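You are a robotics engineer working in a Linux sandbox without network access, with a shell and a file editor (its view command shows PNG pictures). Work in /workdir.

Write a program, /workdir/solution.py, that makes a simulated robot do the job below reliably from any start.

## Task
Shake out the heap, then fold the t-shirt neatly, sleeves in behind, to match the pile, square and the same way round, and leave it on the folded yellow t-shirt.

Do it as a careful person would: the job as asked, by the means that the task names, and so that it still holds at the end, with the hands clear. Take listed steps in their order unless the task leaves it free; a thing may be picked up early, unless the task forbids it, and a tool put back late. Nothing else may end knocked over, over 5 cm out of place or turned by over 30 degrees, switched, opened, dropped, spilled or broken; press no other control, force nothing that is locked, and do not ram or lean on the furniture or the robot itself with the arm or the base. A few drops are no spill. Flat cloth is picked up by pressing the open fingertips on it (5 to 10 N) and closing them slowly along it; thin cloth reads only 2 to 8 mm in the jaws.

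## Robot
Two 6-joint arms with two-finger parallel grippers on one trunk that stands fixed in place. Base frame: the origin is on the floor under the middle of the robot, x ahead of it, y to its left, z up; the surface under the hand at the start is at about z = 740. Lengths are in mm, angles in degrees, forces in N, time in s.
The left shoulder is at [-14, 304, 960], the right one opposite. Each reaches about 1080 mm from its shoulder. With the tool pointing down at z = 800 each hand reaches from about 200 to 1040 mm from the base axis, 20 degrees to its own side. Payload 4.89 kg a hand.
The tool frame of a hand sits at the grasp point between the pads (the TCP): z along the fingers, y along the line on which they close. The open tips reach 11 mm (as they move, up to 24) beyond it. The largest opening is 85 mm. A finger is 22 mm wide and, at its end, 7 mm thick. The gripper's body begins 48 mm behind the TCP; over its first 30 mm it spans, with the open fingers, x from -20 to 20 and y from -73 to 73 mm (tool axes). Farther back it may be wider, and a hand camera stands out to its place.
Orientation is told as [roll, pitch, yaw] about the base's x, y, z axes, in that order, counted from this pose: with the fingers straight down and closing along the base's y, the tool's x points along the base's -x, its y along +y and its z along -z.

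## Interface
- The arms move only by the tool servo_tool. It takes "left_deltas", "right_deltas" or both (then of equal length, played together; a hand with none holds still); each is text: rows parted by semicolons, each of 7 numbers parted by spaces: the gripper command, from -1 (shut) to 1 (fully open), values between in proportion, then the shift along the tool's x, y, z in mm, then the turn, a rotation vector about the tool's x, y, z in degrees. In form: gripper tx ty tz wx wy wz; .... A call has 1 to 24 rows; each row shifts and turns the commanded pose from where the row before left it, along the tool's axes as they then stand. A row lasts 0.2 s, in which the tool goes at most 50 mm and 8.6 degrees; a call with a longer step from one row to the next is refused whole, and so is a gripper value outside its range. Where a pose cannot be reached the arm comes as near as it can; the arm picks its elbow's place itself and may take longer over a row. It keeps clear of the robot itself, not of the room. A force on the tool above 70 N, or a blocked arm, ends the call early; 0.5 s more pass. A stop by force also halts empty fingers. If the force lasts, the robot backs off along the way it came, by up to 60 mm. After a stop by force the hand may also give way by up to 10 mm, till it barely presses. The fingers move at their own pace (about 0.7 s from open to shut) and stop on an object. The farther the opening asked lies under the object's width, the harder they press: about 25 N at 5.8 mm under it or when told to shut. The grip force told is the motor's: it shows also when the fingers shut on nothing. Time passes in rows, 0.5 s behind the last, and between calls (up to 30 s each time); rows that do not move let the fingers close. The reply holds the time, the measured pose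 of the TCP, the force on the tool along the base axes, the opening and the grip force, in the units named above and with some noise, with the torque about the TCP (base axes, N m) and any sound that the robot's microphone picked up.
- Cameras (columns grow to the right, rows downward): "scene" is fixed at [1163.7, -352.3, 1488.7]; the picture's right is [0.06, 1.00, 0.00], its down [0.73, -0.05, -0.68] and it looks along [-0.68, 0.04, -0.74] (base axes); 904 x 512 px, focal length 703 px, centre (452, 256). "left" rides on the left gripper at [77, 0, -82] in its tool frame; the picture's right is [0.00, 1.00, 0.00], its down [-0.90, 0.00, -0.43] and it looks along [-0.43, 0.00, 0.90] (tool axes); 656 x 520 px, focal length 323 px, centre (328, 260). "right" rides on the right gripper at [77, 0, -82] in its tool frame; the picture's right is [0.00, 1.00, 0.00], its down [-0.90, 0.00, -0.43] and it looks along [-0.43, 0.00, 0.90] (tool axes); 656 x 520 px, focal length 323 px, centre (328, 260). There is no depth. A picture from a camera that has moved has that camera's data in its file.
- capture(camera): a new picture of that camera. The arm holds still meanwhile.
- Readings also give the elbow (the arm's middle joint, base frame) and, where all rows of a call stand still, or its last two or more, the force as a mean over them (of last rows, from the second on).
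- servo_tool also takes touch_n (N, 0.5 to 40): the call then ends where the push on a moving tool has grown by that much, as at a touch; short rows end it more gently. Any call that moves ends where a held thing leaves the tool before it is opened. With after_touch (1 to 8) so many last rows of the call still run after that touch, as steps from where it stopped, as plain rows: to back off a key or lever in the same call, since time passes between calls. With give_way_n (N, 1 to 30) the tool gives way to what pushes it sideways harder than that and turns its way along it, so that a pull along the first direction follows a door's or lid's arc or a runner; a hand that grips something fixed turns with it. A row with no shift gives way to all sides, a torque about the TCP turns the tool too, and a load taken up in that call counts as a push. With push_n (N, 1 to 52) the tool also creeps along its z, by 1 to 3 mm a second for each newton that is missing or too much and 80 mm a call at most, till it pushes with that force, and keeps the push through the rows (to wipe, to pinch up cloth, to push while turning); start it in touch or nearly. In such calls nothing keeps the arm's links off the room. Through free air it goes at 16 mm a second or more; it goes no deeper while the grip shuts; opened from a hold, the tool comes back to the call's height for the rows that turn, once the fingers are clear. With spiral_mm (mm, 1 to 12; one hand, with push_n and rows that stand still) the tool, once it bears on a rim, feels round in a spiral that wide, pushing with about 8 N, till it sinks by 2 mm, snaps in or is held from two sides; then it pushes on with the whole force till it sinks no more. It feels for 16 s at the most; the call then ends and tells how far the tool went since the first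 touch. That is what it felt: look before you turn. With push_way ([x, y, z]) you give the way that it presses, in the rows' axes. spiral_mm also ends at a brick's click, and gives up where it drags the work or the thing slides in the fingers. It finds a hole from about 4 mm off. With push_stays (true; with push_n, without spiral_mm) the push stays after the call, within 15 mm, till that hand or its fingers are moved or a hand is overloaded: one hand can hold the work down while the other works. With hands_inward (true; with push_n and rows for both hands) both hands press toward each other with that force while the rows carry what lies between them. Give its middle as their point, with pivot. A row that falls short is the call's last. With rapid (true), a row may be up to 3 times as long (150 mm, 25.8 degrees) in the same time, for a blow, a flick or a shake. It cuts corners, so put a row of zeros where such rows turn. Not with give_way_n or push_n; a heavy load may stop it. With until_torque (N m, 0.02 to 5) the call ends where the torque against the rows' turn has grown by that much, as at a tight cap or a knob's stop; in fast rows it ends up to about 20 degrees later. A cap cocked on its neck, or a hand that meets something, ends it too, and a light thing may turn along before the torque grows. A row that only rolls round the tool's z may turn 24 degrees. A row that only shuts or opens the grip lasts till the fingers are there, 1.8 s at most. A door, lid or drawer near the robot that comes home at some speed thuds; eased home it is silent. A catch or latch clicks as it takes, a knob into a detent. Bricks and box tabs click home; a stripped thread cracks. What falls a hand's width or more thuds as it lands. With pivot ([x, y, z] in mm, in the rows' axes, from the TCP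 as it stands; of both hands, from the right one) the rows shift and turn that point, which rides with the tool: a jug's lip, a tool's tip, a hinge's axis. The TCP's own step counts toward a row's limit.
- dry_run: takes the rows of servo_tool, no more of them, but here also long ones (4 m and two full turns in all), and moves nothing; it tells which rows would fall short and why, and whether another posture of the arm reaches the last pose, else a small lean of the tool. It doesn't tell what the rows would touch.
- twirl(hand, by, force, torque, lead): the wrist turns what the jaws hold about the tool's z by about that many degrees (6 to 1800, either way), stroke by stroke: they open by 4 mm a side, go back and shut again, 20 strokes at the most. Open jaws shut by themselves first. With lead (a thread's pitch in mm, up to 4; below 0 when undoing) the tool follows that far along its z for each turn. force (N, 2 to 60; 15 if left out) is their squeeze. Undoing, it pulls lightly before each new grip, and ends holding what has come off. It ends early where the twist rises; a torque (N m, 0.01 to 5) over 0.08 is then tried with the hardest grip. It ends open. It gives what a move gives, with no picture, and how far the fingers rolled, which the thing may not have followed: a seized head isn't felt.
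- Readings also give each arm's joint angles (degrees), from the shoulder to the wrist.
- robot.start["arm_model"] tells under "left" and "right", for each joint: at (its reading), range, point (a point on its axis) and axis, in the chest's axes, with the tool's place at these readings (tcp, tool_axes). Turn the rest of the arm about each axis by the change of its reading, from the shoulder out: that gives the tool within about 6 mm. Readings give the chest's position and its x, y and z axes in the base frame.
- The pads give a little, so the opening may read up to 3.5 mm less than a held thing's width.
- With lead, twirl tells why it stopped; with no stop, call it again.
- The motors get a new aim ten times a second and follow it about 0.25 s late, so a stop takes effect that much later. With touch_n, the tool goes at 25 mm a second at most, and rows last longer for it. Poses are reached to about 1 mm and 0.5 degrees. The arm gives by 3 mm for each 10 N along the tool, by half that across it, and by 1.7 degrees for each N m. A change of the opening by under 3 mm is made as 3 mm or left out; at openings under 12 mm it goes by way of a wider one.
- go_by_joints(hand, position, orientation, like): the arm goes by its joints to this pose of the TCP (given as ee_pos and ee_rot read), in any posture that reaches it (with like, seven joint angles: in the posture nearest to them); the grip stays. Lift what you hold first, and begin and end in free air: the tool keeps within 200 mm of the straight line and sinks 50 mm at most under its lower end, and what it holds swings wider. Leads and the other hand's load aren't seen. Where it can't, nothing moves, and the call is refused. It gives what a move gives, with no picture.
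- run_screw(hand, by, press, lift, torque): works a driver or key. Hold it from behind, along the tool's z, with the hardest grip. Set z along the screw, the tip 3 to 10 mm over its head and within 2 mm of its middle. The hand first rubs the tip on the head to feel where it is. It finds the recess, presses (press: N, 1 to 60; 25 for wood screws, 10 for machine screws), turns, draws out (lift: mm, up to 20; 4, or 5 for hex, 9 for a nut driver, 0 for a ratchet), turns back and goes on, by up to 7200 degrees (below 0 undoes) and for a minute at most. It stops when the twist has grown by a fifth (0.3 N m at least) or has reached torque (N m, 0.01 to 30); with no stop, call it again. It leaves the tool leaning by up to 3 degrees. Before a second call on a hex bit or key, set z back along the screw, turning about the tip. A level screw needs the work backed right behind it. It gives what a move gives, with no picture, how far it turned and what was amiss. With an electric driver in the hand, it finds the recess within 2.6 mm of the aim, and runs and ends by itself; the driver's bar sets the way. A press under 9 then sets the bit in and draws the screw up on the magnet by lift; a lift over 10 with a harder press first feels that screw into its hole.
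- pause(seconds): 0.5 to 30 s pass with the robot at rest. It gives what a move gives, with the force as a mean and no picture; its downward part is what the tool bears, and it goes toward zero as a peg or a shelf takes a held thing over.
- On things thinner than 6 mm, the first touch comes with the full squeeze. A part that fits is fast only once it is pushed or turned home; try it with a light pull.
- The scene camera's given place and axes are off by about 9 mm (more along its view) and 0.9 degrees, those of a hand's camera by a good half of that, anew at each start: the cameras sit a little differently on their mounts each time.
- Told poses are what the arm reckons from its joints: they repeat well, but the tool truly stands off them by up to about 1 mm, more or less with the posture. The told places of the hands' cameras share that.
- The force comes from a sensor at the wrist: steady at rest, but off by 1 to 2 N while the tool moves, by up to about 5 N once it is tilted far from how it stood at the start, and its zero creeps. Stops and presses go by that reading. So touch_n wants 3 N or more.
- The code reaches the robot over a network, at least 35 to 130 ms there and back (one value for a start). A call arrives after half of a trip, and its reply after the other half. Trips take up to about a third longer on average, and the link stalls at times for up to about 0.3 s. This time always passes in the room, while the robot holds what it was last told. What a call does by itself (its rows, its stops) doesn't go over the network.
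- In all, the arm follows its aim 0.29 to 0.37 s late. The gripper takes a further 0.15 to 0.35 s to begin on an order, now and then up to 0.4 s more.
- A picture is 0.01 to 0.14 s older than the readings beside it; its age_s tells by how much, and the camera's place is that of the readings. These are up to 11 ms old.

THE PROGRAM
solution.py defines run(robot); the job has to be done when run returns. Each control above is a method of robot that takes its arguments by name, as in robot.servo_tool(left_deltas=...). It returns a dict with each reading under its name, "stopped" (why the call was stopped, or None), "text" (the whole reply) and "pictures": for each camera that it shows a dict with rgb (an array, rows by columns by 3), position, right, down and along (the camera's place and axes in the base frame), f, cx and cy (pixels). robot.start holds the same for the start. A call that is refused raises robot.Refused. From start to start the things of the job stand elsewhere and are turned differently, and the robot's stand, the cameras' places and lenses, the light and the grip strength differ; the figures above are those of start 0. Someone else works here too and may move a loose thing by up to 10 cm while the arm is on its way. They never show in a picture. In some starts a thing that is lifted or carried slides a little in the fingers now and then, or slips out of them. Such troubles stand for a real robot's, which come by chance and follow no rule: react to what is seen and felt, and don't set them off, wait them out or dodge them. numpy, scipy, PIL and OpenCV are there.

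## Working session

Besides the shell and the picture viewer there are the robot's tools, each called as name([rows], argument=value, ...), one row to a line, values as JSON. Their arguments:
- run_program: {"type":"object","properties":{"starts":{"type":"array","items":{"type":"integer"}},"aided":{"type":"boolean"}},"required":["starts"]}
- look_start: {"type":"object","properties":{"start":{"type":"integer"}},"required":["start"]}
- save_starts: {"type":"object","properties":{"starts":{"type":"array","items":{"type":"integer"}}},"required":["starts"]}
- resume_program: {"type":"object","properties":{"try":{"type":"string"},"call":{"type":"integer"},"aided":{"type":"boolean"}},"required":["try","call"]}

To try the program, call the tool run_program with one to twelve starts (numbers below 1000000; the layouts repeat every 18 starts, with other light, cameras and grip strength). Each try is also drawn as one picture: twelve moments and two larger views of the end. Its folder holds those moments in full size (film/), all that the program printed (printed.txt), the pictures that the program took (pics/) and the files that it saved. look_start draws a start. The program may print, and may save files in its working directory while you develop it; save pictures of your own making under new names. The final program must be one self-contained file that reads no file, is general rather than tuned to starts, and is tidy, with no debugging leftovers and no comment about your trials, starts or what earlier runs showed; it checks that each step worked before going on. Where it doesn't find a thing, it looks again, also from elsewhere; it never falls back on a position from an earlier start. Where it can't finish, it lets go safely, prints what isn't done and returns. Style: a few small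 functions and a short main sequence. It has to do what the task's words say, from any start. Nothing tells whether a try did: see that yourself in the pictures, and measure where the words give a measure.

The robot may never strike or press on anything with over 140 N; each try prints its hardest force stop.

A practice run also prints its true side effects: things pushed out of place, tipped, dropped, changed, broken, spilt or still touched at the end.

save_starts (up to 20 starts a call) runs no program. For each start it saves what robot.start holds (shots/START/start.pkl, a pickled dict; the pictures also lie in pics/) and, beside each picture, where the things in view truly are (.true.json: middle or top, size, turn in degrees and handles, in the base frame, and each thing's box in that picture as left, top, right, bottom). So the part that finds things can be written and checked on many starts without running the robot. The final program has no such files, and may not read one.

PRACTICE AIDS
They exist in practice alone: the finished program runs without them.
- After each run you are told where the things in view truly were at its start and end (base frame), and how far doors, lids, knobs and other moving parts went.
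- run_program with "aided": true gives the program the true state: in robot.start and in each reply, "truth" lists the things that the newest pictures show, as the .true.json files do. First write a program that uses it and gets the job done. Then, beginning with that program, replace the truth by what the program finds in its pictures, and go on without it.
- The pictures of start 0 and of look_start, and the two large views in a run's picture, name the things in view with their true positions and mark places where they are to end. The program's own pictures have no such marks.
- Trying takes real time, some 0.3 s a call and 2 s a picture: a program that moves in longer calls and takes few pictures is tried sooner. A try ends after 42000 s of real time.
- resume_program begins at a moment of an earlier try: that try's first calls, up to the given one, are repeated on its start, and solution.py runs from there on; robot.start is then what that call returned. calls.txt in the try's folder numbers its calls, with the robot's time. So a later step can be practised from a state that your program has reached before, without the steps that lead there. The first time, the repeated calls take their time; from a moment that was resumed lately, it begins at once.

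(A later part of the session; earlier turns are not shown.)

View /tmp/a.png

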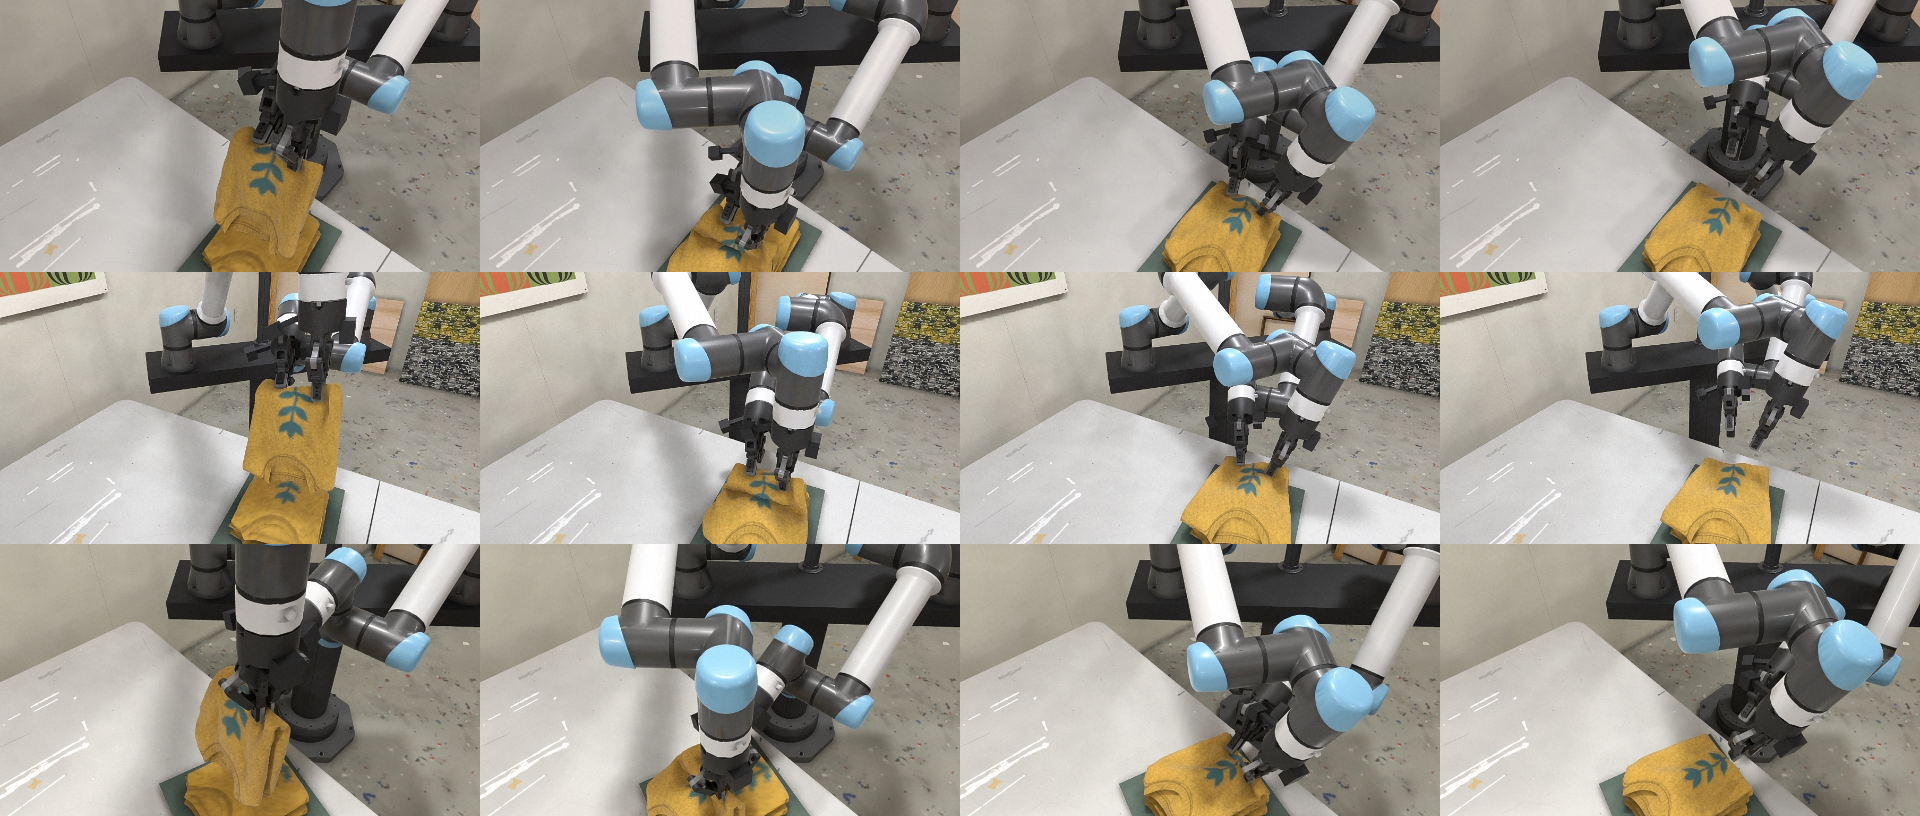

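```bash
cd /workdir; wc -l src/*.py solution.py; cat src/a_core.py
```

```text
   332 src/a_core.py
   135 src/b_shirt.py
   132 src/c_look.py
   224 src/d_spread.py
   286 src/e_fold.py
  1109 solution.py
  2218 total
"""Shake out the t-shirt, fold it like those on the pile and lay it on top of them."""
import cv2
import numpy as np
from scipy import ndimage, signal
from scipy.optimize import least_squares
from scipy.spatial.transform import Rotation


class Trouble(Exception):
    """A step did not work."""


class Missed(Trouble):
    """A pinch came up empty; the cloth lies much as it did."""


class Untidy(Trouble):
    """The shirt is on the pile, but not neatly."""


# ---------------------------------------------------------------- geometry
UP = np.array([0.0, 0.0, 1.0])
DOWN = np.diag([-1.0, 1.0, -1.0])


def unit(v):
    v = np.asarray(v, float)
    return v / max(np.linalg.norm(v), 1e-9)


def heading(v):
    return float(np.degrees(np.arctan2(v[1], v[0])))


def way(angle):
    return np.array([np.cos(np.radians(angle)), np.sin(np.radians(angle))])


def wrap(angle, period=360.0):
    return (angle + period / 2) % period - period / 2


def at(xy, z):
    return np.array([xy[0], xy[1], z], float)


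def turn_z(angle):
    return Rotation.from_euler("z", angle, degrees=True).as_matrix()


def swing(tilt, toward):
    """The turn that swings what points down toward this heading."""
    return Rotation.from_rotvec(tilt * at(way(toward - 90), 0), degrees=True).as_matrix()


def tool(yaw, tilt=0.0, toward=None):
    """Fingers down and turned by yaw, then their tips swung by tilt toward a heading."""
    return swing(tilt, yaw if toward is None else toward) @ turn_z(yaw) @ DOWN


def yaw_of(rotation):
    return wrap(heading(rotation[:, 1]) - 90)


def spin_between(start, end):
    """The turn from one rotation of the tool to another, the way round that the wrist can go."""
    spin = Rotation.from_matrix(start.T @ end).as_rotvec(degrees=True)
    change = yaw_of(end) - yaw_of(start)
    return spin - 360 * unit(spin) if abs(change) > 120 and change * (start @ spin)[2] < 0 else spin


def extent(points, axis, band, step=10.0):
    """The usual least and greatest coordinate of an outline along one axis, over a band of the other."""
    cuts = [points[abs(points[:, 1 - axis] - c) <= step / 2, axis] for c in np.arange(band[0], band[1] + 1, step)]
    ends = [(cut.min(), cut.max()) for cut in cuts if len(cut)]
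    return np.median(ends, axis=0) if ends else np.zeros(2)


# ---------------------------------------------------------------- the robot
HANDS = ("left", "right")
OPEN, SHUT = 85.0, 0.0
ARM_BASE = {"left": (60.0, 420.0, 0.0), "right": (60.0, -420.0, 0.0)}
ARM_SPAN = {"left": 798.0, "right": 750.0}
WRIST_SIDE = {"left": 127.0, "right": -127.0}
WRIST_OUT, WRIST_DROP = 100.0, 242.0
SURFACE = 740.0


def tip_reach(opening):
    """How far the fingertips stand beyond the TCP at this opening."""
    return 57.15 * np.sqrt(1 - ((opening / 2 - 5.1) / 57.15) ** 2) - 32.6


def as_text(rows):
    return "; ".join(" ".join("%.3f" % x for x in row) for row in rows)


class View:
    """A picture with its camera's pose."""

    def __init__(self, rgb, origin, axes, f, centre):
        self.rgb, self.origin, self.axes, self.f, self.centre = rgb, origin, axes, f, centre

    def project(self, points):
        local = (np.asarray(points, float) - self.origin) @ self.axes
        return self.centre + self.f * local[..., :2] / np.maximum(local[..., 2:], 1.0)

    def sample(self, image, grid, z, outside=0.0):
        """The values that an image of this view has on a grid of places at height z."""
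        pixels = self.project(np.dstack([grid, np.full(grid.shape[:2], z)])).astype(np.float32)
        return cv2.remap(image.astype(np.float32), pixels[..., 0], pixels[..., 1], cv2.INTER_LINEAR, borderValue=outside)


class Arms:
    """The robot in the table's frame: x from its near edge inward, y to the left, z up from its top."""

    def __init__(self, robot):
        self.robot, self.state = robot, dict(robot.start)
        self.origin, self.axes = SURFACE * UP, np.eye(3)
        self.opening = {h: OPEN for h in HANDS}
        self.lens_shift = np.zeros(3)  # the right camera's offset from its given place, in its own axes
        self.wide = True               # whether the left wrist keeps wide of the right shoulder

    def local(self, point):
        return (np.asarray(point, float) - self.origin) @ self.axes

    def pos(self, hand):
        return self.local(self.state[hand + "_ee_pos"])

    def rot(self, hand):
        return self.axes.T @ Rotation.from_euler("xyz", self.state[hand + "_ee_rot"], degrees=True).as_matrix() @ DOWN

    def yaw(self, hand):
        return yaw_of(self.rot(hand))

    def width(self, hand):
        return float(self.state[hand + "_grip_width"])

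    def base(self, hand):
        return self.local(np.add(self.robot.start["chest position"], ARM_BASE[hand]))

    def look(self):
        picture = self.robot.capture(camera="right")["pictures"]["right"]
        axes = self.axes.T @ np.array([picture["right"], picture["down"], picture["along"]], float).T
        return View(picture["rgb"], self.local(picture["position"]) + axes @ self.lens_shift, axes,
                    picture["f"], np.array([picture["cx"], picture["cy"]]) - 0.5)

    def rows(self, stops, step):
        """The rows of straight legs. A stop maps a hand to (position, rotation, opening), where None keeps what was;
        it may also give its own "step" in mm a row, or its least number of "rows"."""
        hands = [h for h in HANDS if any(h in stop for stop in stops)]
        now = {h: (self.pos(h), self.rot(h), self.opening[h]) for h in hands}
        rows = {h: [] for h in hands}
        for stop in stops:
            goal = {h: [old if new is None else new for new, old in zip((*stop.get(h, ()), None, None, None), now[h])]
                    for h in hands}
            shift = {h: goal[h][0] - now[h][0] for h in hands}
            spin = {h: spin_between(now[h][1], goal[h][1]) for h in hands}
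            pace = stop.get("step", step)
            need = max(max(np.linalg.norm(shift[h]) / pace, np.linalg.norm(spin[h]) / max(8.0, pace / 6.0)) for h in hands)
            count = max(stop.get("rows", 1), int(np.ceil(need)))
            for h in hands:
                command = np.clip(2 * goal[h][2] / OPEN - 1, -1, 1)
                for k in range(count):
                    axes = now[h][1] @ Rotation.from_rotvec(spin[h] * k / count, degrees=True).as_matrix()
                    rows[h].append((command, *(shift[h] @ axes / count), *(spin[h] / count)))
            now = goal
        return {h: np.array(rows[h]) for h in hands}

    def go(self, *stops, step=45.0, **options):
        """Play the legs; tells why the robot stopped early, if it did."""
        rows = self.rows(stops, step)
        every = np.vstack(list(rows.values()))
        if np.linalg.norm(every[:, 1:4], axis=1).max() > 49.9 or np.linalg.norm(every[:, 4:], axis=1).max() > 8.5:
            options["rapid"] = True
        for first in range(0, len(every) // len(rows), 24):
            part = {h: r[first:first + 24] for h, r in rows.items()}
            try:
                self.state.update(self.robot.servo_tool(**{h + "_deltas": as_text(r) for h, r in part.items()}, **options))
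            except self.robot.Refused as refusal:
                return str(refusal)
            self.opening.update({h: (r[-1, 0] + 1) * OPEN / 2 for h, r in part.items()})
            if self.state["stopped"]:
                return self.state["stopped"]
            if "out of reach" in self.state["text"]:
                return "a pose was out of reach"
        return None

    def must(self, *stops, **options):
        reason = self.go(*stops, **options)
        if reason:
            raise Trouble(reason)

    def can(self, *stops):
        """Would the arms get through these legs?"""
        rows = self.rows([{h: stop[h] for h in HANDS if h in stop} for stop in stops], 140.0)
        return "fall short" not in self.robot.dry_run(**{h + "_deltas": as_text(r[:24]) for h, r in rows.items()})["text"]

    def choose(self, options):
        """The first list of stops that the arms get through, or else the last one."""
        return next((stops for stops in options[:-1] if self.can(*stops)), options[-1])

    def reaches(self, hand, point, rotation):
        """Is this pose within the arm's length?"""
        wrist = point - WRIST_DROP * rotation[:, 2] - self.base(hand)
        aside = np.arcsin(np.clip(WRIST_SIDE[hand] / np.linalg.norm(wrist[:2]), -1, 1))
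        ahead = way(heading(wrist) + np.degrees(aside))
        link = WRIST_OUT * unit([-rotation[2, 2], rotation[:2, 2] @ ahead])
        return np.hypot(wrist[:2] @ ahead - link[0], wrist[2] - link[1]) <= ARM_SPAN[hand]

    def toward(self, hand, point):
        """The heading in which the fingers lean."""
        outward = heading(np.asarray(point)[:2] - self.base(hand)[:2])
        return outward - (np.interp(point[1], (-150, 0, 150), (30, 24, 0)) if hand == "left" and self.wide else 0)

    def lean(self, hand, point, yaw=None):
        """The least tilt of the fingers with which the arm reaches this point."""
        toward = self.toward(hand, point)
        radius = np.linalg.norm(point[:2] - self.base(hand)[:2])
        least = np.interp(point[1], (-30, 100), (42, 24)) if hand == "left" else np.interp(radius, (200, 290), (-20, 0))
        most = np.interp(point[2], (20, 400), (54, 80))
        return next((tilt for tilt in np.arange(least, most, 2.0)
                     if self.reaches(hand, point, tool(toward if yaw is None else yaw, tilt, toward))), most)

    def pose(self, hand, point, yaw=None):
        toward = self.toward(hand, point)
        return point, tool(toward if yaw is None else yaw, self.lean(hand, point, yaw), toward)


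# ---------------------------------------------------------------- seeing, on a map of the table
CELL = 2.0
MAP_CORNER = np.array([-80.0, -340.0])
MAP_POINTS = MAP_CORNER + CELL * np.stack(np.meshgrid(np.arange(385), np.arange(520), indexing="ij"), -1)


def to_cells(points):
    return (np.asarray(points, float) - MAP_CORNER) / CELL


def from_cells(cells):
    return np.asarray(cells, float) * CELL + MAP_CORNER


def values_at(field, points):
    return ndimage.map_coordinates(field, to_cells(points).T, order=1, mode="nearest")


def colour_maps(view, z=4.0):
    """Map masks, at height z, of the yellow cloth, its teal print and the green board; the table counts as white."""
    image = cv2.GaussianBlur(view.rgb.astype(np.float32), (0, 0), 0.7) + 1
    light = image.min(-1)
    r, g, b = np.moveaxis(image / image[light >= np.percentile(light, 70)].mean(0), -1, 0)
    yellow = (b < 0.68 * g) & (g > 0.62 * r) & (g < 0.97 * r) & (r > 0.15)
    teal = (r < 0.79 * g) & (b > 0.70 * g) & (g > 0.25)
    green = (r < 0.92 * g) & (b > 0.80 * g) & (b < 1.03 * g) & (g > 0.22) & (g < 0.65)
    yellow, teal, green = (view.sample(mask, MAP_POINTS, z) > 0.5 for mask in (yellow, teal, green))
    cloth = ndimage.binary_closing(yellow | teal & ndimage.binary_closing(yellow, iterations=8), iterations=2)
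    cloth = ndimage.binary_fill_holes(ndimage.binary_opening(cloth, iterations=2))
    return cloth, cloth & teal, ndimage.binary_opening(green & ~cloth, iterations=2)


def crease_map(view, z):
    """Map mask, at height z, of where the shading changes sharply."""
    shade = view.sample(np.log(cv2.GaussianBlur(view.rgb[..., 0].astype(np.float32), (0, 0), 2.0) + 5), MAP_POINTS, z)
    return np.hypot(*np.gradient(shade, CELL)) > 0.02


def fill(polygon):
    mask = np.zeros(MAP_POINTS.shape[:2], np.uint8)
    cv2.fillPoly(mask, [np.round(to_cells(polygon)[:, ::-1]).astype(np.int32)], 1)
    return mask > 0


def area(mask):
    return mask.sum() * CELL ** 2


def middle_of(mask):
    return MAP_POINTS[mask].mean(0)


def distance_from(mask):
    return CELL * ndimage.distance_transform_edt(~mask)


def blobs(mask, least_area):
    """The connected parts of a map mask, largest first."""
    labels = ndimage.label(mask)[0]
    sizes = np.bincount(labels.ravel())[1:] * CELL ** 2
    return [labels == k + 1 for k in np.argsort(-sizes) if sizes[k] >= least_area]


def outline(mask):
    contour = max(cv2.findContours(mask.astype(np.uint8), cv2.RETR_EXTERNAL, cv2.CHAIN_APPROX_NONE)[0], key=len)
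    return from_cells(contour[:, 0, ::-1])


class Stack:
    """Folded cloth from above, as a rectangle: u runs across it and v toward the collar, from its centre."""

    def __init__(self, mask, printed, collar):
        self.mask, self.printed, edge = mask, printed & mask, outline(mask)
        angle = heading(collar) + wrap(cv2.minAreaRect(edge.astype(np.float32))[2] - heading(collar), 90)
        for _ in range(2):
            self.ahead, self.axes = way(angle), np.array([way(angle - 90), way(angle)])
            own = (edge - middle_of(mask)) @ self.axes.T
            span = np.ptp(own[:, 1]) / 4
            near, far = (extent(own, 0, (v - 20, v + 20)).mean() for v in (-span, span))
            angle -= heading((2 * span, far - near))
        limits = np.array([extent(own, 0, (-80, 70)), (extent(own, 1, (-60, 60))[0], own[:, 1].max())])
        self.centre, self.size = middle_of(mask) + limits.mean(1) @ self.axes, np.ptp(limits, axis=1)
        self.edge = self.own(edge)

    def place(self, points):
        return self.centre + np.asarray(points) @ self.axes

    def own(self, points):
        return (points - self.centre) @ self.axes.T

    def sticks_out(self):
        return (abs(self.edge) - self.size / 2).max()

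    def find_collar(self, view, z):
        """The middle of the half ring that the collar's seams draw at height z, if they show."""
        grid = self.place(np.stack(np.mgrid[-130:131, -110:111], -1) + (0, self.size[1] / 2))
        inner = values_at(distance_from(~self.mask), grid.reshape(-1, 2)).reshape(grid.shape[:2]) > 7
        du, dv = np.gradient(cv2.GaussianBlur(view.sample(np.log(view.rgb[..., 0] + 5.0), grid, z), (0, 0), 1.2))
        seams = inner * (du + 1j * dv) ** 2 / (du ** 2 + dv ** 2 + 0.02 ** 2)
        spokes = np.add.outer(np.arange(-70, 71), 1j * np.arange(-70, 71))
        ring = np.exp(2j * np.angle(spokes)) * ((abs(abs(spokes) - 55) < 15) & (spokes.imag < -10))
        match = signal.correlate(seams, ring, "same").real / abs(ring).sum()
        return grid.reshape(-1, 2)[match.argmax()] if match.max() > 0.14 else None
```

```bash
cd /workdir; cat src/d_spread.py
```

```text
# ---------------------------------------------------------------- handling cloth
YAW_RANGE = (-125.0, 115.0)
LOW = 35.0   # the height at which cloth is trailed and let go
EMPTY = 0.6  # jaws that read less hold nothing


def grip(a, hand, xy, along):
    """The tool's rotation for a pinch whose ridge runs along this heading, as far as the arm allows."""
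    point = at(xy, 20)
    if hand == "right":
        options = [y for y in wrap(along, 180) + np.array([-180, 0, 180]) if YAW_RANGE[0] <= y <= YAW_RANGE[1]]
        return a.pose(hand, point, min(options, key=lambda y: abs(y + 15)))[1]
    toward = a.toward(hand, point)
    yaw = toward + np.clip(wrap(along - toward, 180), -15, 15 if xy[1] > 60 or not a.wide else 0)
    return tool(yaw, next((t for t in np.arange(a.lean(hand, point), 54, 2) if a.reaches(hand, point, tool(yaw, t))), 54))


def corner_pick(a, hand, shirt, tip, bite):
    """Where and how to pinch this corner of the cloth."""
    inward, spots = shirt.inward(tip), shirt.grippable
    spot = spots[np.argmin(np.linalg.norm(spots - tip - bite * inward, axis=1) + 2 * np.maximum(values_at(shirt.depth, spots), -6))]
    return spot, grip(a, hand, spot, heading(inward))


def tips_at(xy, z, rotation, opening=SHUT):
    """The pose with the fingertips' middle over this place and their lowest corner at this height."""
    return at(xy, z + 11 * abs(rotation[2, 0]) + opening / 2 * abs(rotation[2, 1])) - tip_reach(opening) * rotation[:, 2], rotation


def carry_at(a, hand, xy, z, yaw=None):
    return tips_at(xy, z, a.pose(hand, at(xy, z + 20), yaw)[1])


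def pinch(a, picks, opening=45.0, level=0.0, least=1.0):
    """Press the open fingertips on the cloth and shut them; picks maps a hand to its place and rotation."""
    def pose(hand, z):
        return tips_at(picks[hand][0], z, picks[hand][1], opening)
    a.must({**{h: (*pose(h, level + 70), opening) for h in picks}, "step": FAST},
           {**{h: pose(h, level + 13) for h in picks}, "step": 30})
    for hand in picks:
        a.go({hand: pose(hand, level - 18)}, step=5, touch_n=5)
    press = {h: (a.pos(h) - UP * (1 + 0.35 * opening * abs(picks[h][1][2, 1])),) for h in picks}
    a.go(press, {h: (None, None, SHUT) for h in picks})
    if min(map(a.width, picks)) < least:
        release(a, *picks)
        raise Missed("the fingers caught too little cloth")


def check_hold(a, *hands):
    if min(map(a.width, hands)) < EMPTY:
        raise Trouble("the cloth slipped out of a hand")


def release(a, *hands, opening=50.0):
    a.go({h: (None, None, opening) for h in hands})
    a.go({h: (a.pos(h) - 25 * a.rot(h)[:, 2] + UP * 50,) for h in hands})


def let_go(a):
    """Lower what the hands hold onto the table, well within its edges."""
    held = [h for h in HANDS if a.opening[h] < 15]
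    if held:
        loaded = [h for h in held if a.width(h) >= EMPTY] or held
        inward = at(np.maximum((130, -170) - np.min([a.pos(h)[:2] for h in loaded], axis=0), 0), 0)
        a.go({h: a.pose(h, a.pos(h) + inward, a.yaw(h)) for h in held})
        a.go({h: (at(a.pos(h), min(a.pos(h)[2], 100)),) for h in held})
        release(a, *held)


def until_gripped(step, *arguments):
    """Do a step that looks and then pinches, with a deeper bite each time that the pinch comes up empty."""
    for deeper in (0, 7, 14):
        try:
            return step(*arguments, deeper)
        except Missed:
            continue
    raise Trouble("the fingers got no hold of the cloth")


# ---------------------------------------------------------------- spreading the shirt
LONG_LINE = -28.0   # the heading from the left hand to the right one while they are far apart
CORNER_BITE = 13.0  # how far in from its tip a corner is taken


def shake_out(a, pick, level=0.0):
    """Hang the shirt from one point, shake it, and trail it over the table to where the left hand reaches."""
    foot, head = np.array([435.0, -265.0]), np.array([125.0, 160.0])
    pinch(a, {"right": pick}, level=level)
    here, yaw = a.pos("right"), a.yaw("right")
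    top = a.pose("right", at(foot, 640), yaw)[1]
    a.must({"right": (here + UP * 40,), "step": 25},
           {"right": a.pose("right", at(0.6 * here[:2] + 0.4 * foot, 400), yaw), "step": 70},
           {"right": (at(foot, 570), top), "step": 70},
           *[{"right": (at(foot, z),), "step": 140} for z in (520, 640, 520, 640)], {"right": (at(foot, 525),), "step": 50})
    check_hold(a, "right")
    a.must({"right": a.pose("right", at(head - 25 * unit(head - foot), LOW + 5), yaw), "step": 70},
           {"right": (at(head, LOW),), "step": 25})
    release(a, "right")
    return head


def drag(a, pick, goal):
    pinch(a, {"right": pick})
    a.must({"right": (at(pick[0] + 8 * unit(goal - pick[0]), LOW),), "step": 12},
           {"right": a.pose("right", at(goal, LOW), a.yaw("right")), "step": 35})
    release(a, "right")


def by_hand(tips):
    """Two corners, the left hand's first."""
    return sorted(tips, key=lambda p: p @ way(-35))


def left_can_take(a, picks):
    spot, rotation = picks["left"]
    return (spot[1] > -195 and a.reaches("left", at(spot, 20), rotation)
            and a.can(*[{h: tips_at(xy, z, r) for h, (xy, r) in picks.items()} for z in (70, -8)]))


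def take_two(a, pile, shirt, tips, bite):
    """Pinch two corners; the right hand first draws the nearer one to where the left hand reaches."""
    for _ in range(3):
        tips = by_hand(tips)
        picks = {h: corner_pick(a, h, shirt, tip, bite) for h, tip in zip(HANDS, tips)}
        if left_can_take(a, picks):
            pinch(a, picks)
            return Hold(a)
        spot = picks["left"][0]
        y = np.clip(spot[1] - 0.3 * max(spot[0] - 100, 0), -120, 150)
        goal = np.array([np.interp(y, (-120, 150), (50, 135)), y])
        span, middle = np.linalg.norm(tips[1] - tips[0]), shirt.middle
        drag(a, corner_pick(a, "right", shirt, tips[0], bite), goal)
        shirt = see_shirt(a, pile)
        first = goal + tips[0] - spot
        second = first + unit(tips[1] - first) * min(span, np.linalg.norm(tips[1] - first))
        tips = [shirt.corner_near(new, unit(old - middle)) for new, old in zip((first, second), tips)]
    raise Trouble("the left hand does not reach the t-shirt")


class Hold:
    """Both hands hold the cloth; a stop is given by the left hand's place and the line to the right one."""

    def __init__(self, a):
        gap = a.pos("right") - a.pos("left")
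        self.a, self.line, self.span = a, heading(gap), np.linalg.norm(gap)
        self.twist = a.yaw("right") - self.line

    def stop(self, xy, z, line, span=None, **more):
        far = at(xy + way(line) * (span or self.span), z)
        return {"left": self.a.pose("left", at(xy, z)),
                "right": self.a.pose("right", far, np.clip(line + self.twist, *YAW_RANGE)), **more}

    def stretch_and_shake(self, xy, z, line, most):
        a, self.span = self.a, min(self.span, most - 50)
        a.must({**{h: (a.pos(h) + UP * 40,) for h in HANDS}, "step": 25},
               self.stop((a.pos("left")[:2] + xy) / 2, z / 2 + 60, (self.line + line) / 2, step=60), self.stop(xy, z, line, step=60))
        a.go(self.stop(xy, z, line, most), step=8, touch_n=3.0)
        self.line, self.span = line, np.linalg.norm(a.pos("right") - a.pos("left")) - 8
        a.must(*[self.stop(xy, z + dz, line, self.span - 10, step=140) for dz in (80, -20, 80)], self.stop(xy, z, line, step=40))
        check_hold(a, *HANDS)

    def lay(self, start, end, z):
        """Lower the hanging cloth along a slope, so that it trails flat behind the hands."""
        a, line, end = self.a, self.line, np.array(end, float)
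        starts = [np.add(start, (shift, shift / 2)) for shift in (0, 12, 24, 36)]
        start = next((xy for xy in starts if a.can(self.stop(xy, z, line))), starts[0])
        run = end - start - 20 * unit(end - start)
        drop = min(z - LOW - 6, 0.9 * np.linalg.norm(run))
        a.must(self.stop(start, z, line, step=30), {"rows": 4},
               *[self.stop(start + run * k, z - drop * k, line, rows=2, step=140) for k in (1 / 3, 2 / 3, 1)],
               self.stop(end, LOW, line))
        release(a, *HANDS)
        return end


def lay_by_corners(a, pile, shirt, tips, bite):
    """Stretch the shirt between two corners and lay it down; gives the left hand's last place."""
    hold = take_two(a, pile, shirt, tips, bite)
    hold.stretch_and_shake(np.array([25.0, 40.0]), 430, LONG_LINE, 545)
    return hold.lay((-10, -80), (92, np.clip(MAP_POINTS[pile.mask][:, 1].min() - 75, 160, 195)), 355)


def lay_by_hem(a, pile, shirt, tips, bite):
    """Hang the shirt from its hem and lay it down with the collar to the left; gives the left hand's last place."""
    hold = take_two(a, pile, shirt, tips, bite + 6)
    hold.stretch_and_shake(np.array([100.0, 190.0]), 470, -8, 318)
    return hold.lay((114, 290), (64, -160), 425)


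def worth_laying(shirt, tips):
    """Laid from these corners, would the shirt open out further or come to lie on its front?"""
    left, right = by_hand(tips)
    on_front = (way(heading(right - left) + 90) @ shirt.up > 0) != shirt.shows_front()
    return on_front or (not shirt.lies_flat() if shirt.shows_hem() else shirt.area < 115000)


def spread(a, pile, rounds=20):
    """Shake the shirt from ever better corners until its hem shows and it can be laid flat on its front."""
    anchor, collar, shakes, lays, bite = None, None, 0, 0, CORNER_BITE
    for _ in range(rounds):
        a.wide, shirt = True, see_shirt(a, pile, collar=collar)
        if anchor is not None and shirt.lies_flat() and shirt.up[1] > 0.95 and not shirt.shows_front():
            return shirt
        tips = shirt.hem_corners() if shirt.shows_hem() else shirt.sleeve_tips() if shirt.shows_neck() else None
        tail = by_hand(tips)[1] if tips else shirt.farthest(shirt.middle if anchor is None else anchor)
        head = tail if anchor is None else shirt.corner_near(anchor, unit(anchor - tail))
        ready = lays < 6 and worth_laying(shirt, tips) if tips else shakes and np.linalg.norm(tail - head) > 470 - 15 * shakes
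        try:
            if ready and shirt.shows_hem():
                anchor, collar = lay_by_hem(a, pile, shirt, tips, bite), None
            elif ready:
                anchor, collar = lay_by_corners(a, pile, shirt, tips or [head, tail], bite), way(LONG_LINE + 90)
            else:
                anchor, collar = shake_out(a, corner_pick(a, "right", shirt, tail, bite)), None
            shakes, lays = (0, lays + 1) if ready else (shakes + 1, 0)
            bite = CORNER_BITE
        except Missed:
            bite += 6.0
        except Trouble:
            let_go(a)
            anchor, collar, shakes = None, None, 0
    raise Trouble("the t-shirt did not come to lie flat")
```

```bash
cd /workdir; cat src/e_fold.py
```

```text
# ---------------------------------------------------------------- folding
SIDE_ROLL = {1: 16.0, -1: 23.0}  # by how much the far and the near fold round and open out
END_ROLL = 38.0                  # what the rounding of the last fold takes
HEM_TAPER = 9.0                  # the hem half is folded narrower, so that it stays hidden
HEM_PINCH = 86.0                 # how far above the hem a side is taken
FLAP_LEAN = 32.0                 # how far the fingers trail as they lay a flap down
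HALF_SHIFT = 8.0                 # how far the halves slide sideways on each other while the shirt hangs


def see_again(a, pile, flat):
    """A close look at the shirt, with the flat cut kept on its neckline."""
    now = see_shirt(a, pile, flat.place(CUT_MIDDLE), 430)
    flat.follow(now)
    return now


def fold_over(a, edge, goal, bite):
    """Turn a flap over, so that this point of its edge comes to lie at the goal, and stroke its edge flat."""
    ahead, opening = unit(goal - edge), bite + 10
    spot = edge + ahead * (bite - opening / 2)
    if spot[0] < 14:
        spot, bite = spot + ahead * (14 - spot[0]), bite + 14 - spot[0]
    pinch(a, {"right": (spot, grip(a, "right", spot, heading(ahead) + 90))}, opening)
    yaw, end = a.yaw("right"), goal - ahead * (bite + 8)
    reach, legs = np.linalg.norm(end - spot) / 2, []
    for share, rise in ((0.12, 0.5), (0.35, 1.0), (0.65, 1.0), (0.9, 0.4), (1.0, 0.0)):
        tips, rotation = a.pose("right", at(spot + (end - spot) * share, 19 + 0.55 * reach * rise), yaw)
        rotation = swing(-FLAP_LEAN * share, heading(ahead)) @ rotation
        legs.append({"right": (tips - tip_reach(SHUT) * rotation[:, 2], rotation)})
    slipped = a.go(*legs, step=25 if reach < 80 else 35) or a.width("right") < EMPTY
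    a.go({"right": (None, None, 22.0)})
    a.go({"right": (a.pos("right") + at(ahead * 30, 0),), "step": 15}, {"right": (a.pos("right") + at(ahead * 42, 60),)})
    if slipped:
        raise Missed("the flap was not carried all the way")


def flap_edge(shape, side, part):
    """How far out, and how far up, the hem or the sleeve of one side is taken."""
    out, v = side * shape[:, 0], shape[:, 1]
    band, spare = (v > 200, 25) if part == "sleeve" else (abs(v - v.min() - HEM_PINCH) < 12, 5)
    level = np.median(v[band & (out > out[band].max() - spare)])
    return out[abs(v - level) < 4].max(), level


def fold_flap(a, pile, flat, side, part, deeper):
    """Turn a part of one side over, to where it belongs by the shirt's shape when flat."""
    out, v = flap_edge(flat.own(see_again(a, pile, flat).edge), side, part)
    flat_out, flat_v = flap_edge(flat.shape, side, part)
    narrower, upward = (2.5, 10) if part == "sleeve" else (HEM_TAPER, 5)
    line = pile.size[0] / 2 - SIDE_ROLL[side] - narrower
    if out - line > 35:
        goal = max(2 * line - flat_out, 6 - pile.size[0] / 2)
        fold_over(a, *flat.place([(side * out, v), (side * goal, flat_v + upward)]), 28 + deeper)


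def see_folded(a, pile, collar, height):
    shirt = see_shirt(a, pile, (175, 0), height)
    return Stack(shirt.mask, shirt.printed, collar)


def slide_nearer(a, pile, deeper):
    """Draw the strip sideways by its near edge; tells whether the left hand now reaches all along it."""
    strip = see_folded(a, pile, (0, 1), 430)
    if not -45 < strip.size[0] - pile.size[0] < 15 or strip.sticks_out() > 25:
        raise Trouble("the sides are not folded in straight")
    spots = {h: strip.place((extent(strip.edge, 0, (v - 5, v + 5))[0] + 12 + deeper, v)) for h, v in zip(HANDS, (115, -125))}
    if max(spot[0] for spot in spots.values()) < 110:
        return True
    goals = {h: (spot[0] - strip.place((0, strip.own(spot)[1]))[0] + 160, spot[1]) for h, spot in spots.items()}
    if not a.reaches("left", *a.pose("left", at(spots["left"], 18))):
        spots, goals = {"right": spots["left"]}, {"right": (140, spots["left"][1])}
    pinch(a, {h: (spot, grip(a, h, spot, heading(strip.ahead))) for h, spot in spots.items()}, 40)
    a.must({h: carry_at(a, h, goal, 6, a.yaw(h)) for h, goal in goals.items()}, step=15)
    release(a, *spots, opening=40)
    return len(spots) == 2


def fold_in_half(a, pile, deeper):
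    """Both hands take the shoulders, draw the strip after them and lay its collar half on its hem half."""
    strip = see_folded(a, pile, (0, 1), 430)
    sides = extent(strip.edge, 0, strip.size[1] / 2 - np.array([60, 40])) + (20, -16)
    spots = [(u, min(extent(strip.edge, 1, (u - 2, u + 2), 4)[1] - 15, strip.size[1] / 2 - 27) - deeper) for u in sides]
    crease = strip.size[1] / 2 - pile.size[1] - END_ROLL
    spots, goals = strip.place(spots), strip.place([(u + HALF_SHIFT, 2 * crease - v) for u, v in spots])
    draw = max(70, -65 - goals[0][1])
    tops, goals = spots + (draw - 58) * strip.ahead, goals + draw * strip.ahead
    line = heading(strip.ahead) - 90
    pinch(a, {"left": (spots[0], grip(a, "left", spots[0], line)), "right": (spots[1], tool(line, -10))}, 40, least=1.6)
    rotation = a.rot("right")

    def stop(places, z):
        return {"left": carry_at(a, "left", places[0], z), "right": tips_at(places[1], z, rotation)}
    a.must(stop(spots, 20), stop(spots + (tops - spots) * 0.25, 100), stop(tops, 130), step=25)
    check_hold(a, *HANDS)
    a.must(*[stop(tops + (goals - tops) * share, 20 + 145 * rise)
             for share, rise in ((0.25, 1.0), (0.5, 1.0), (0.8, 0.45), (0.96, 0.08), (1.0, 0.0))], step=30)
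    release(a, *HANDS, opening=30)


def fold(a, pile, shirt):
    """Sides and sleeves onto the back, then in half."""
    a.wide, flat = False, see_shirt(a, pile, shirt.place(CUT_MIDDLE), 430)
    for side in SIDE_ROLL:
        for part in ("hem", "sleeve"):
            until_gripped(fold_flap, a, pile, flat, side, part)
    if not any(until_gripped(slide_nearer, a, pile) for _ in range(3)):
        raise Trouble("the left hand does not reach the t-shirt")
    until_gripped(fold_in_half, a, pile)


# ---------------------------------------------------------------- onto the pile
# The left hand does not reach the pile's far end, so the collar is swung there. Per row: how far the hands are
# from their farthest place, their height over the pile, and the lean of the left one.
SWING = [(-40, 262, 75), (-115, 262, 74), (-210, 262, 73), (-115, 277, 74), (-35, 285, 76), (0, 152, 71), (-10, 60, 64)]
HANDS_APART = 66.0
PATS = [(0, 30), (22, -10), (-22, -10), (0, -55)]
TOLERANCE, STICKING_OUT = 25.0, 15.0  # the limits of a neat fold


class Crease:
    """Both hands side by side on the folded shirt's crease."""

    def __init__(self, a, packet, bite):
        middle = extent(packet.edge, 0, np.array([20, 40]) - packet.size[1] / 2).mean()
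        spots = [(u, extent(packet.edge, 1, (u - 5, u + 5))[0] + bite) for u in middle + np.array([0.5, -0.5]) * HANDS_APART]
        self.spots = left, right = packet.place(spots)
        self.a, self.middle, self.line, self.span = a, (left + right) / 2, heading(right - left), np.linalg.norm(right - left) + 5

    def take(self):
        """The left hand pinches as upright as it can, and then leans out of the right one's way."""
        a, (left, right) = self.a, self.spots
        a.must({"right": tips_at(right + 110 * way(self.line), 120, tool(self.line)), "step": FAST})
        lean = next((t for t in range(14, 50, 3) if a.reaches("left", *tips_at(left + (8, 0), 0, tool(self.line, t)))
                     and a.can({"left": tips_at(left, 0, tool(self.line, t))})), 50)
        pinch(a, {"left": (left, tool(self.line, lean))}, level=8, least=2.0)
        a.must({"left": tips_at(left, 9, tool(self.line, max(lean, 44)))})
        try:
            pinch(a, {"right": (right, tool(self.line, -7))}, level=8, least=2.0)
        except Missed:
            release(a, "left")
            raise

    def ends(self, middle, line):
        return [middle + side * self.span / 2 * way(line) for side in (-1, 1)]

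    def stop(self, middle, z, line, lean, **more):
        a, (left, right) = self.a, self.ends(middle, line)
        toward = a.toward("left", left) + np.interp(line, (44, 46, 70, 85), (10, 0, 0, 15))
        rotation = tool(line, max(lean, a.lean("left", at(left, z + 10), line)), toward)
        return {"left": tips_at(left, z, rotation), "right": carry_at(a, "right", right, z, line), **more}

    def resting(self, middle, z, line, lean, **more):
        """A stop with the fingers leaning toward the collar, and along the crease as nearly as they took it."""
        for hand, spot, forward, taken in zip(HANDS, self.ends(middle, line), (60, lean), (15, -16)):
            poses = [tips_at(spot, z, swing(forward, line - 90) @ tool(line, taken + change))
                     for change in sorted(range(-50, 51, 5), key=abs)]
            more[hand] = next((pose for pose in poses if self.a.reaches(hand, *pose)), poses[0])
        return more

    def leave(self, back):
        """The left fingers slip out while the right ones still hold."""
        a = self.a
        for hand, opening, path in (("left", 38.0, ((40, 6), (85, 35))), ("right", 34.0, ((6, 30), (15, 70)))):
            a.go({hand: (a.pos(hand) + 4 * UP, None, opening)})
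            a.go(*[{hand: (a.pos(hand) + at(along * back, z),)} for along, z in path], step=20)


def see_packet(a, pile):
    packet = see_folded(a, pile, (0, -1), 330)
    if (abs(packet.size - pile.size - (-16, 14)) > 22).any() or packet.sticks_out() > 18 or area(packet.printed) < area(pile.printed):
        raise Trouble("the fold does not match the pile")
    return packet


def swing_path(a, pile, hold, share):
    """The stops of the swing, at this share of its full length, as far out as the left hand reaches."""
    def stops(far):
        return [hold.stop(pile.place((-2, far + share * along)), pile.top + z, heading(pile.ahead) + 90, lean)
                for along, z, lean in SWING]
    for far in range(32, -60, -4):
        if all(a.reaches("left", *stop["left"]) for stop in stops(far + 6)):
            return stops(far)
    raise Trouble("the left hand does not reach the pile")


def lay_on_pile(a, pile, hold, packet):
    """Swing the collar over the pile's far end, and draw the shirt back until it lies square."""
    last, line = pile.place((-2, 35 - packet.size[1] / 2)), heading(pile.ahead) + 90
    a.go(*a.choose([swing_path(a, pile, hold, share)[1:] for share in (1.0, 0.75)]), step=149)
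    a.go(*a.choose([[hold.resting(last, pile.top + z, line, lean, step=20) for z in (28, 23)] for lean in (13, 0)]))
    hold.leave(-pile.ahead)


def put_on_pile(a, pile, deeper):
    """Hang the folded shirt from its crease and carry it to the pile."""
    packet = see_packet(a, pile)
    hold, line = Crease(a, packet, 13 + deeper / 2), heading(pile.ahead) + 90
    path = swing_path(a, pile, hold, 1.0)
    hold.take()
    a.must(*[hold.stop(hold.middle + shift * packet.ahead, z, hold.line, lean, step=step)
             for shift, z, lean, step in ((0, 25, 46, 12), (30, 110, 46, 25), (65, 272, 50, 30))],
           hold.stop((hold.middle + pile.centre) / 2 - (40, 0), pile.top + 262, (hold.line + line) / 2, 68),
           path[0], {"rows": 2}, step=35)
    check_hold(a, *HANDS)
    lay_on_pile(a, pile, hold, packet)


def pat(a, pile):
    """Press the air out of the fold with the open fingertips."""
    rotation = tool(heading(pile.ahead))
    for spot in pile.place(PATS):
        above, on = ({"right": (*tips_at(spot, pile.top + z, rotation, OPEN), OPEN)} for z in (58, 13))
        a.must(above, step=70)
        a.go(on, step=8, touch_n=4)
        a.go(above)


def flaws(a, pile, margin):
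    """What is amiss with the shirt on the pile, with this margin kept to the limits of a neat fold."""
    now = see_pile(a, [pile.centre, *SEARCH], pile.top + 18)
    collar, limit = now.find_collar(now.view, pile.top + 8), TOLERANCE - margin
    if collar is None or area(now.printed) < 1.15 * area(pile.printed):
        return ["its front does not show on top"]
    own = now.own(MAP_POINTS) - now.own(collar)
    plain = ((distance_from(~now.mask) > 28) & (distance_from(now.printed) > 13)
             & (np.linalg.norm(own + (0, 20), axis=-1) > 72) & ((abs(own[..., 0]) > 16) | (own[..., 1] > -150)))
    found = {"it is too large": (np.ptp(now.edge, axis=0) - np.ptp(pile.edge, axis=0)).max() > limit,
             "it overhangs the pile": (abs(pile.own(now.place(now.edge))) - pile.size / 2).max() > limit,
             "a part sticks out": now.sticks_out() > STICKING_OUT - margin,
             "its collar is out of place": (abs(pile.own(collar) - (-1, pile.size[1] / 2 + 2)) > (limit, 16)).any(),
             "it is creased": area(crease_map(now.view, pile.top + 8) & plain) > 150}
    return [flaw for flaw, there in found.items() if there]


def fetch_from_pile(a, pile):
    """Take the shirt off the pile, if it lies on it or against it."""
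    on_table = blobs(colour_maps(look_down(a, *OVERVIEW))[0] & beside(pile), 20000)
    now = see_pile(a, [pile.centre, *SEARCH], pile.top)
    if on_table and distance_from(now.mask)[on_table[0]].min() > 25:
        return now
    for part in (now.mask, *blobs(now.mask & (distance_from(pile.mask) > 25), 2000)):
        spot = MAP_POINTS[part][distance_from(~part)[part].argmax()]
        level = feel(a, spot, pile.top + 55, -10)
        if level > pile.top + 5 or level < pile.top - 15:
            shake_out(a, (spot, grip(a, "right", spot, heading(pile.ahead))), level)
            return see_pile(a, [pile.centre, *SEARCH], pile.top)
    return now


# ---------------------------------------------------------------- the job
MARGINS = [2, 2, 2, 0, 0, 0, 0, 0]  # for each attempt, the margin kept to the limits of a neat fold
LAST_REFOLD = 2000.0                # the shirt is not taken off the pile later than this
LAST_BEGINNING = 2700.0             # no attempt is begun later than this


def attempt(a, pile, margin):
    fold(a, pile, spread(a, pile))
    pile = see_pile(a, [pile.centre, *SEARCH], pile.top)
    until_gripped(put_on_pile, a, pile)
    pat(a, pile)
    amiss = flaws(a, pile, margin)
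    if amiss:
        raise Untidy(", ".join(amiss))


def keep_trying(a, pile):
    """A fold that did not come out neat is shaken out and begun anew."""
    for number, margin in enumerate(MARGINS, 1):
        try:
            return attempt(a, pile if number == 1 else fetch_from_pile(a, pile), margin)
        except Trouble as trouble:
            let_go(a)
            if number == len(MARGINS) or a.state["clock"] > (LAST_REFOLD if isinstance(trouble, Untidy) else LAST_BEGINNING):
                raise


def run(robot):
    a = Arms(robot)
    try:
        find_table(a)
        keep_trying(a, find_pile(a))
    except Trouble as trouble:
        let_go(a)
        print("The t-shirt is not neatly folded on the pile:", trouble)
```

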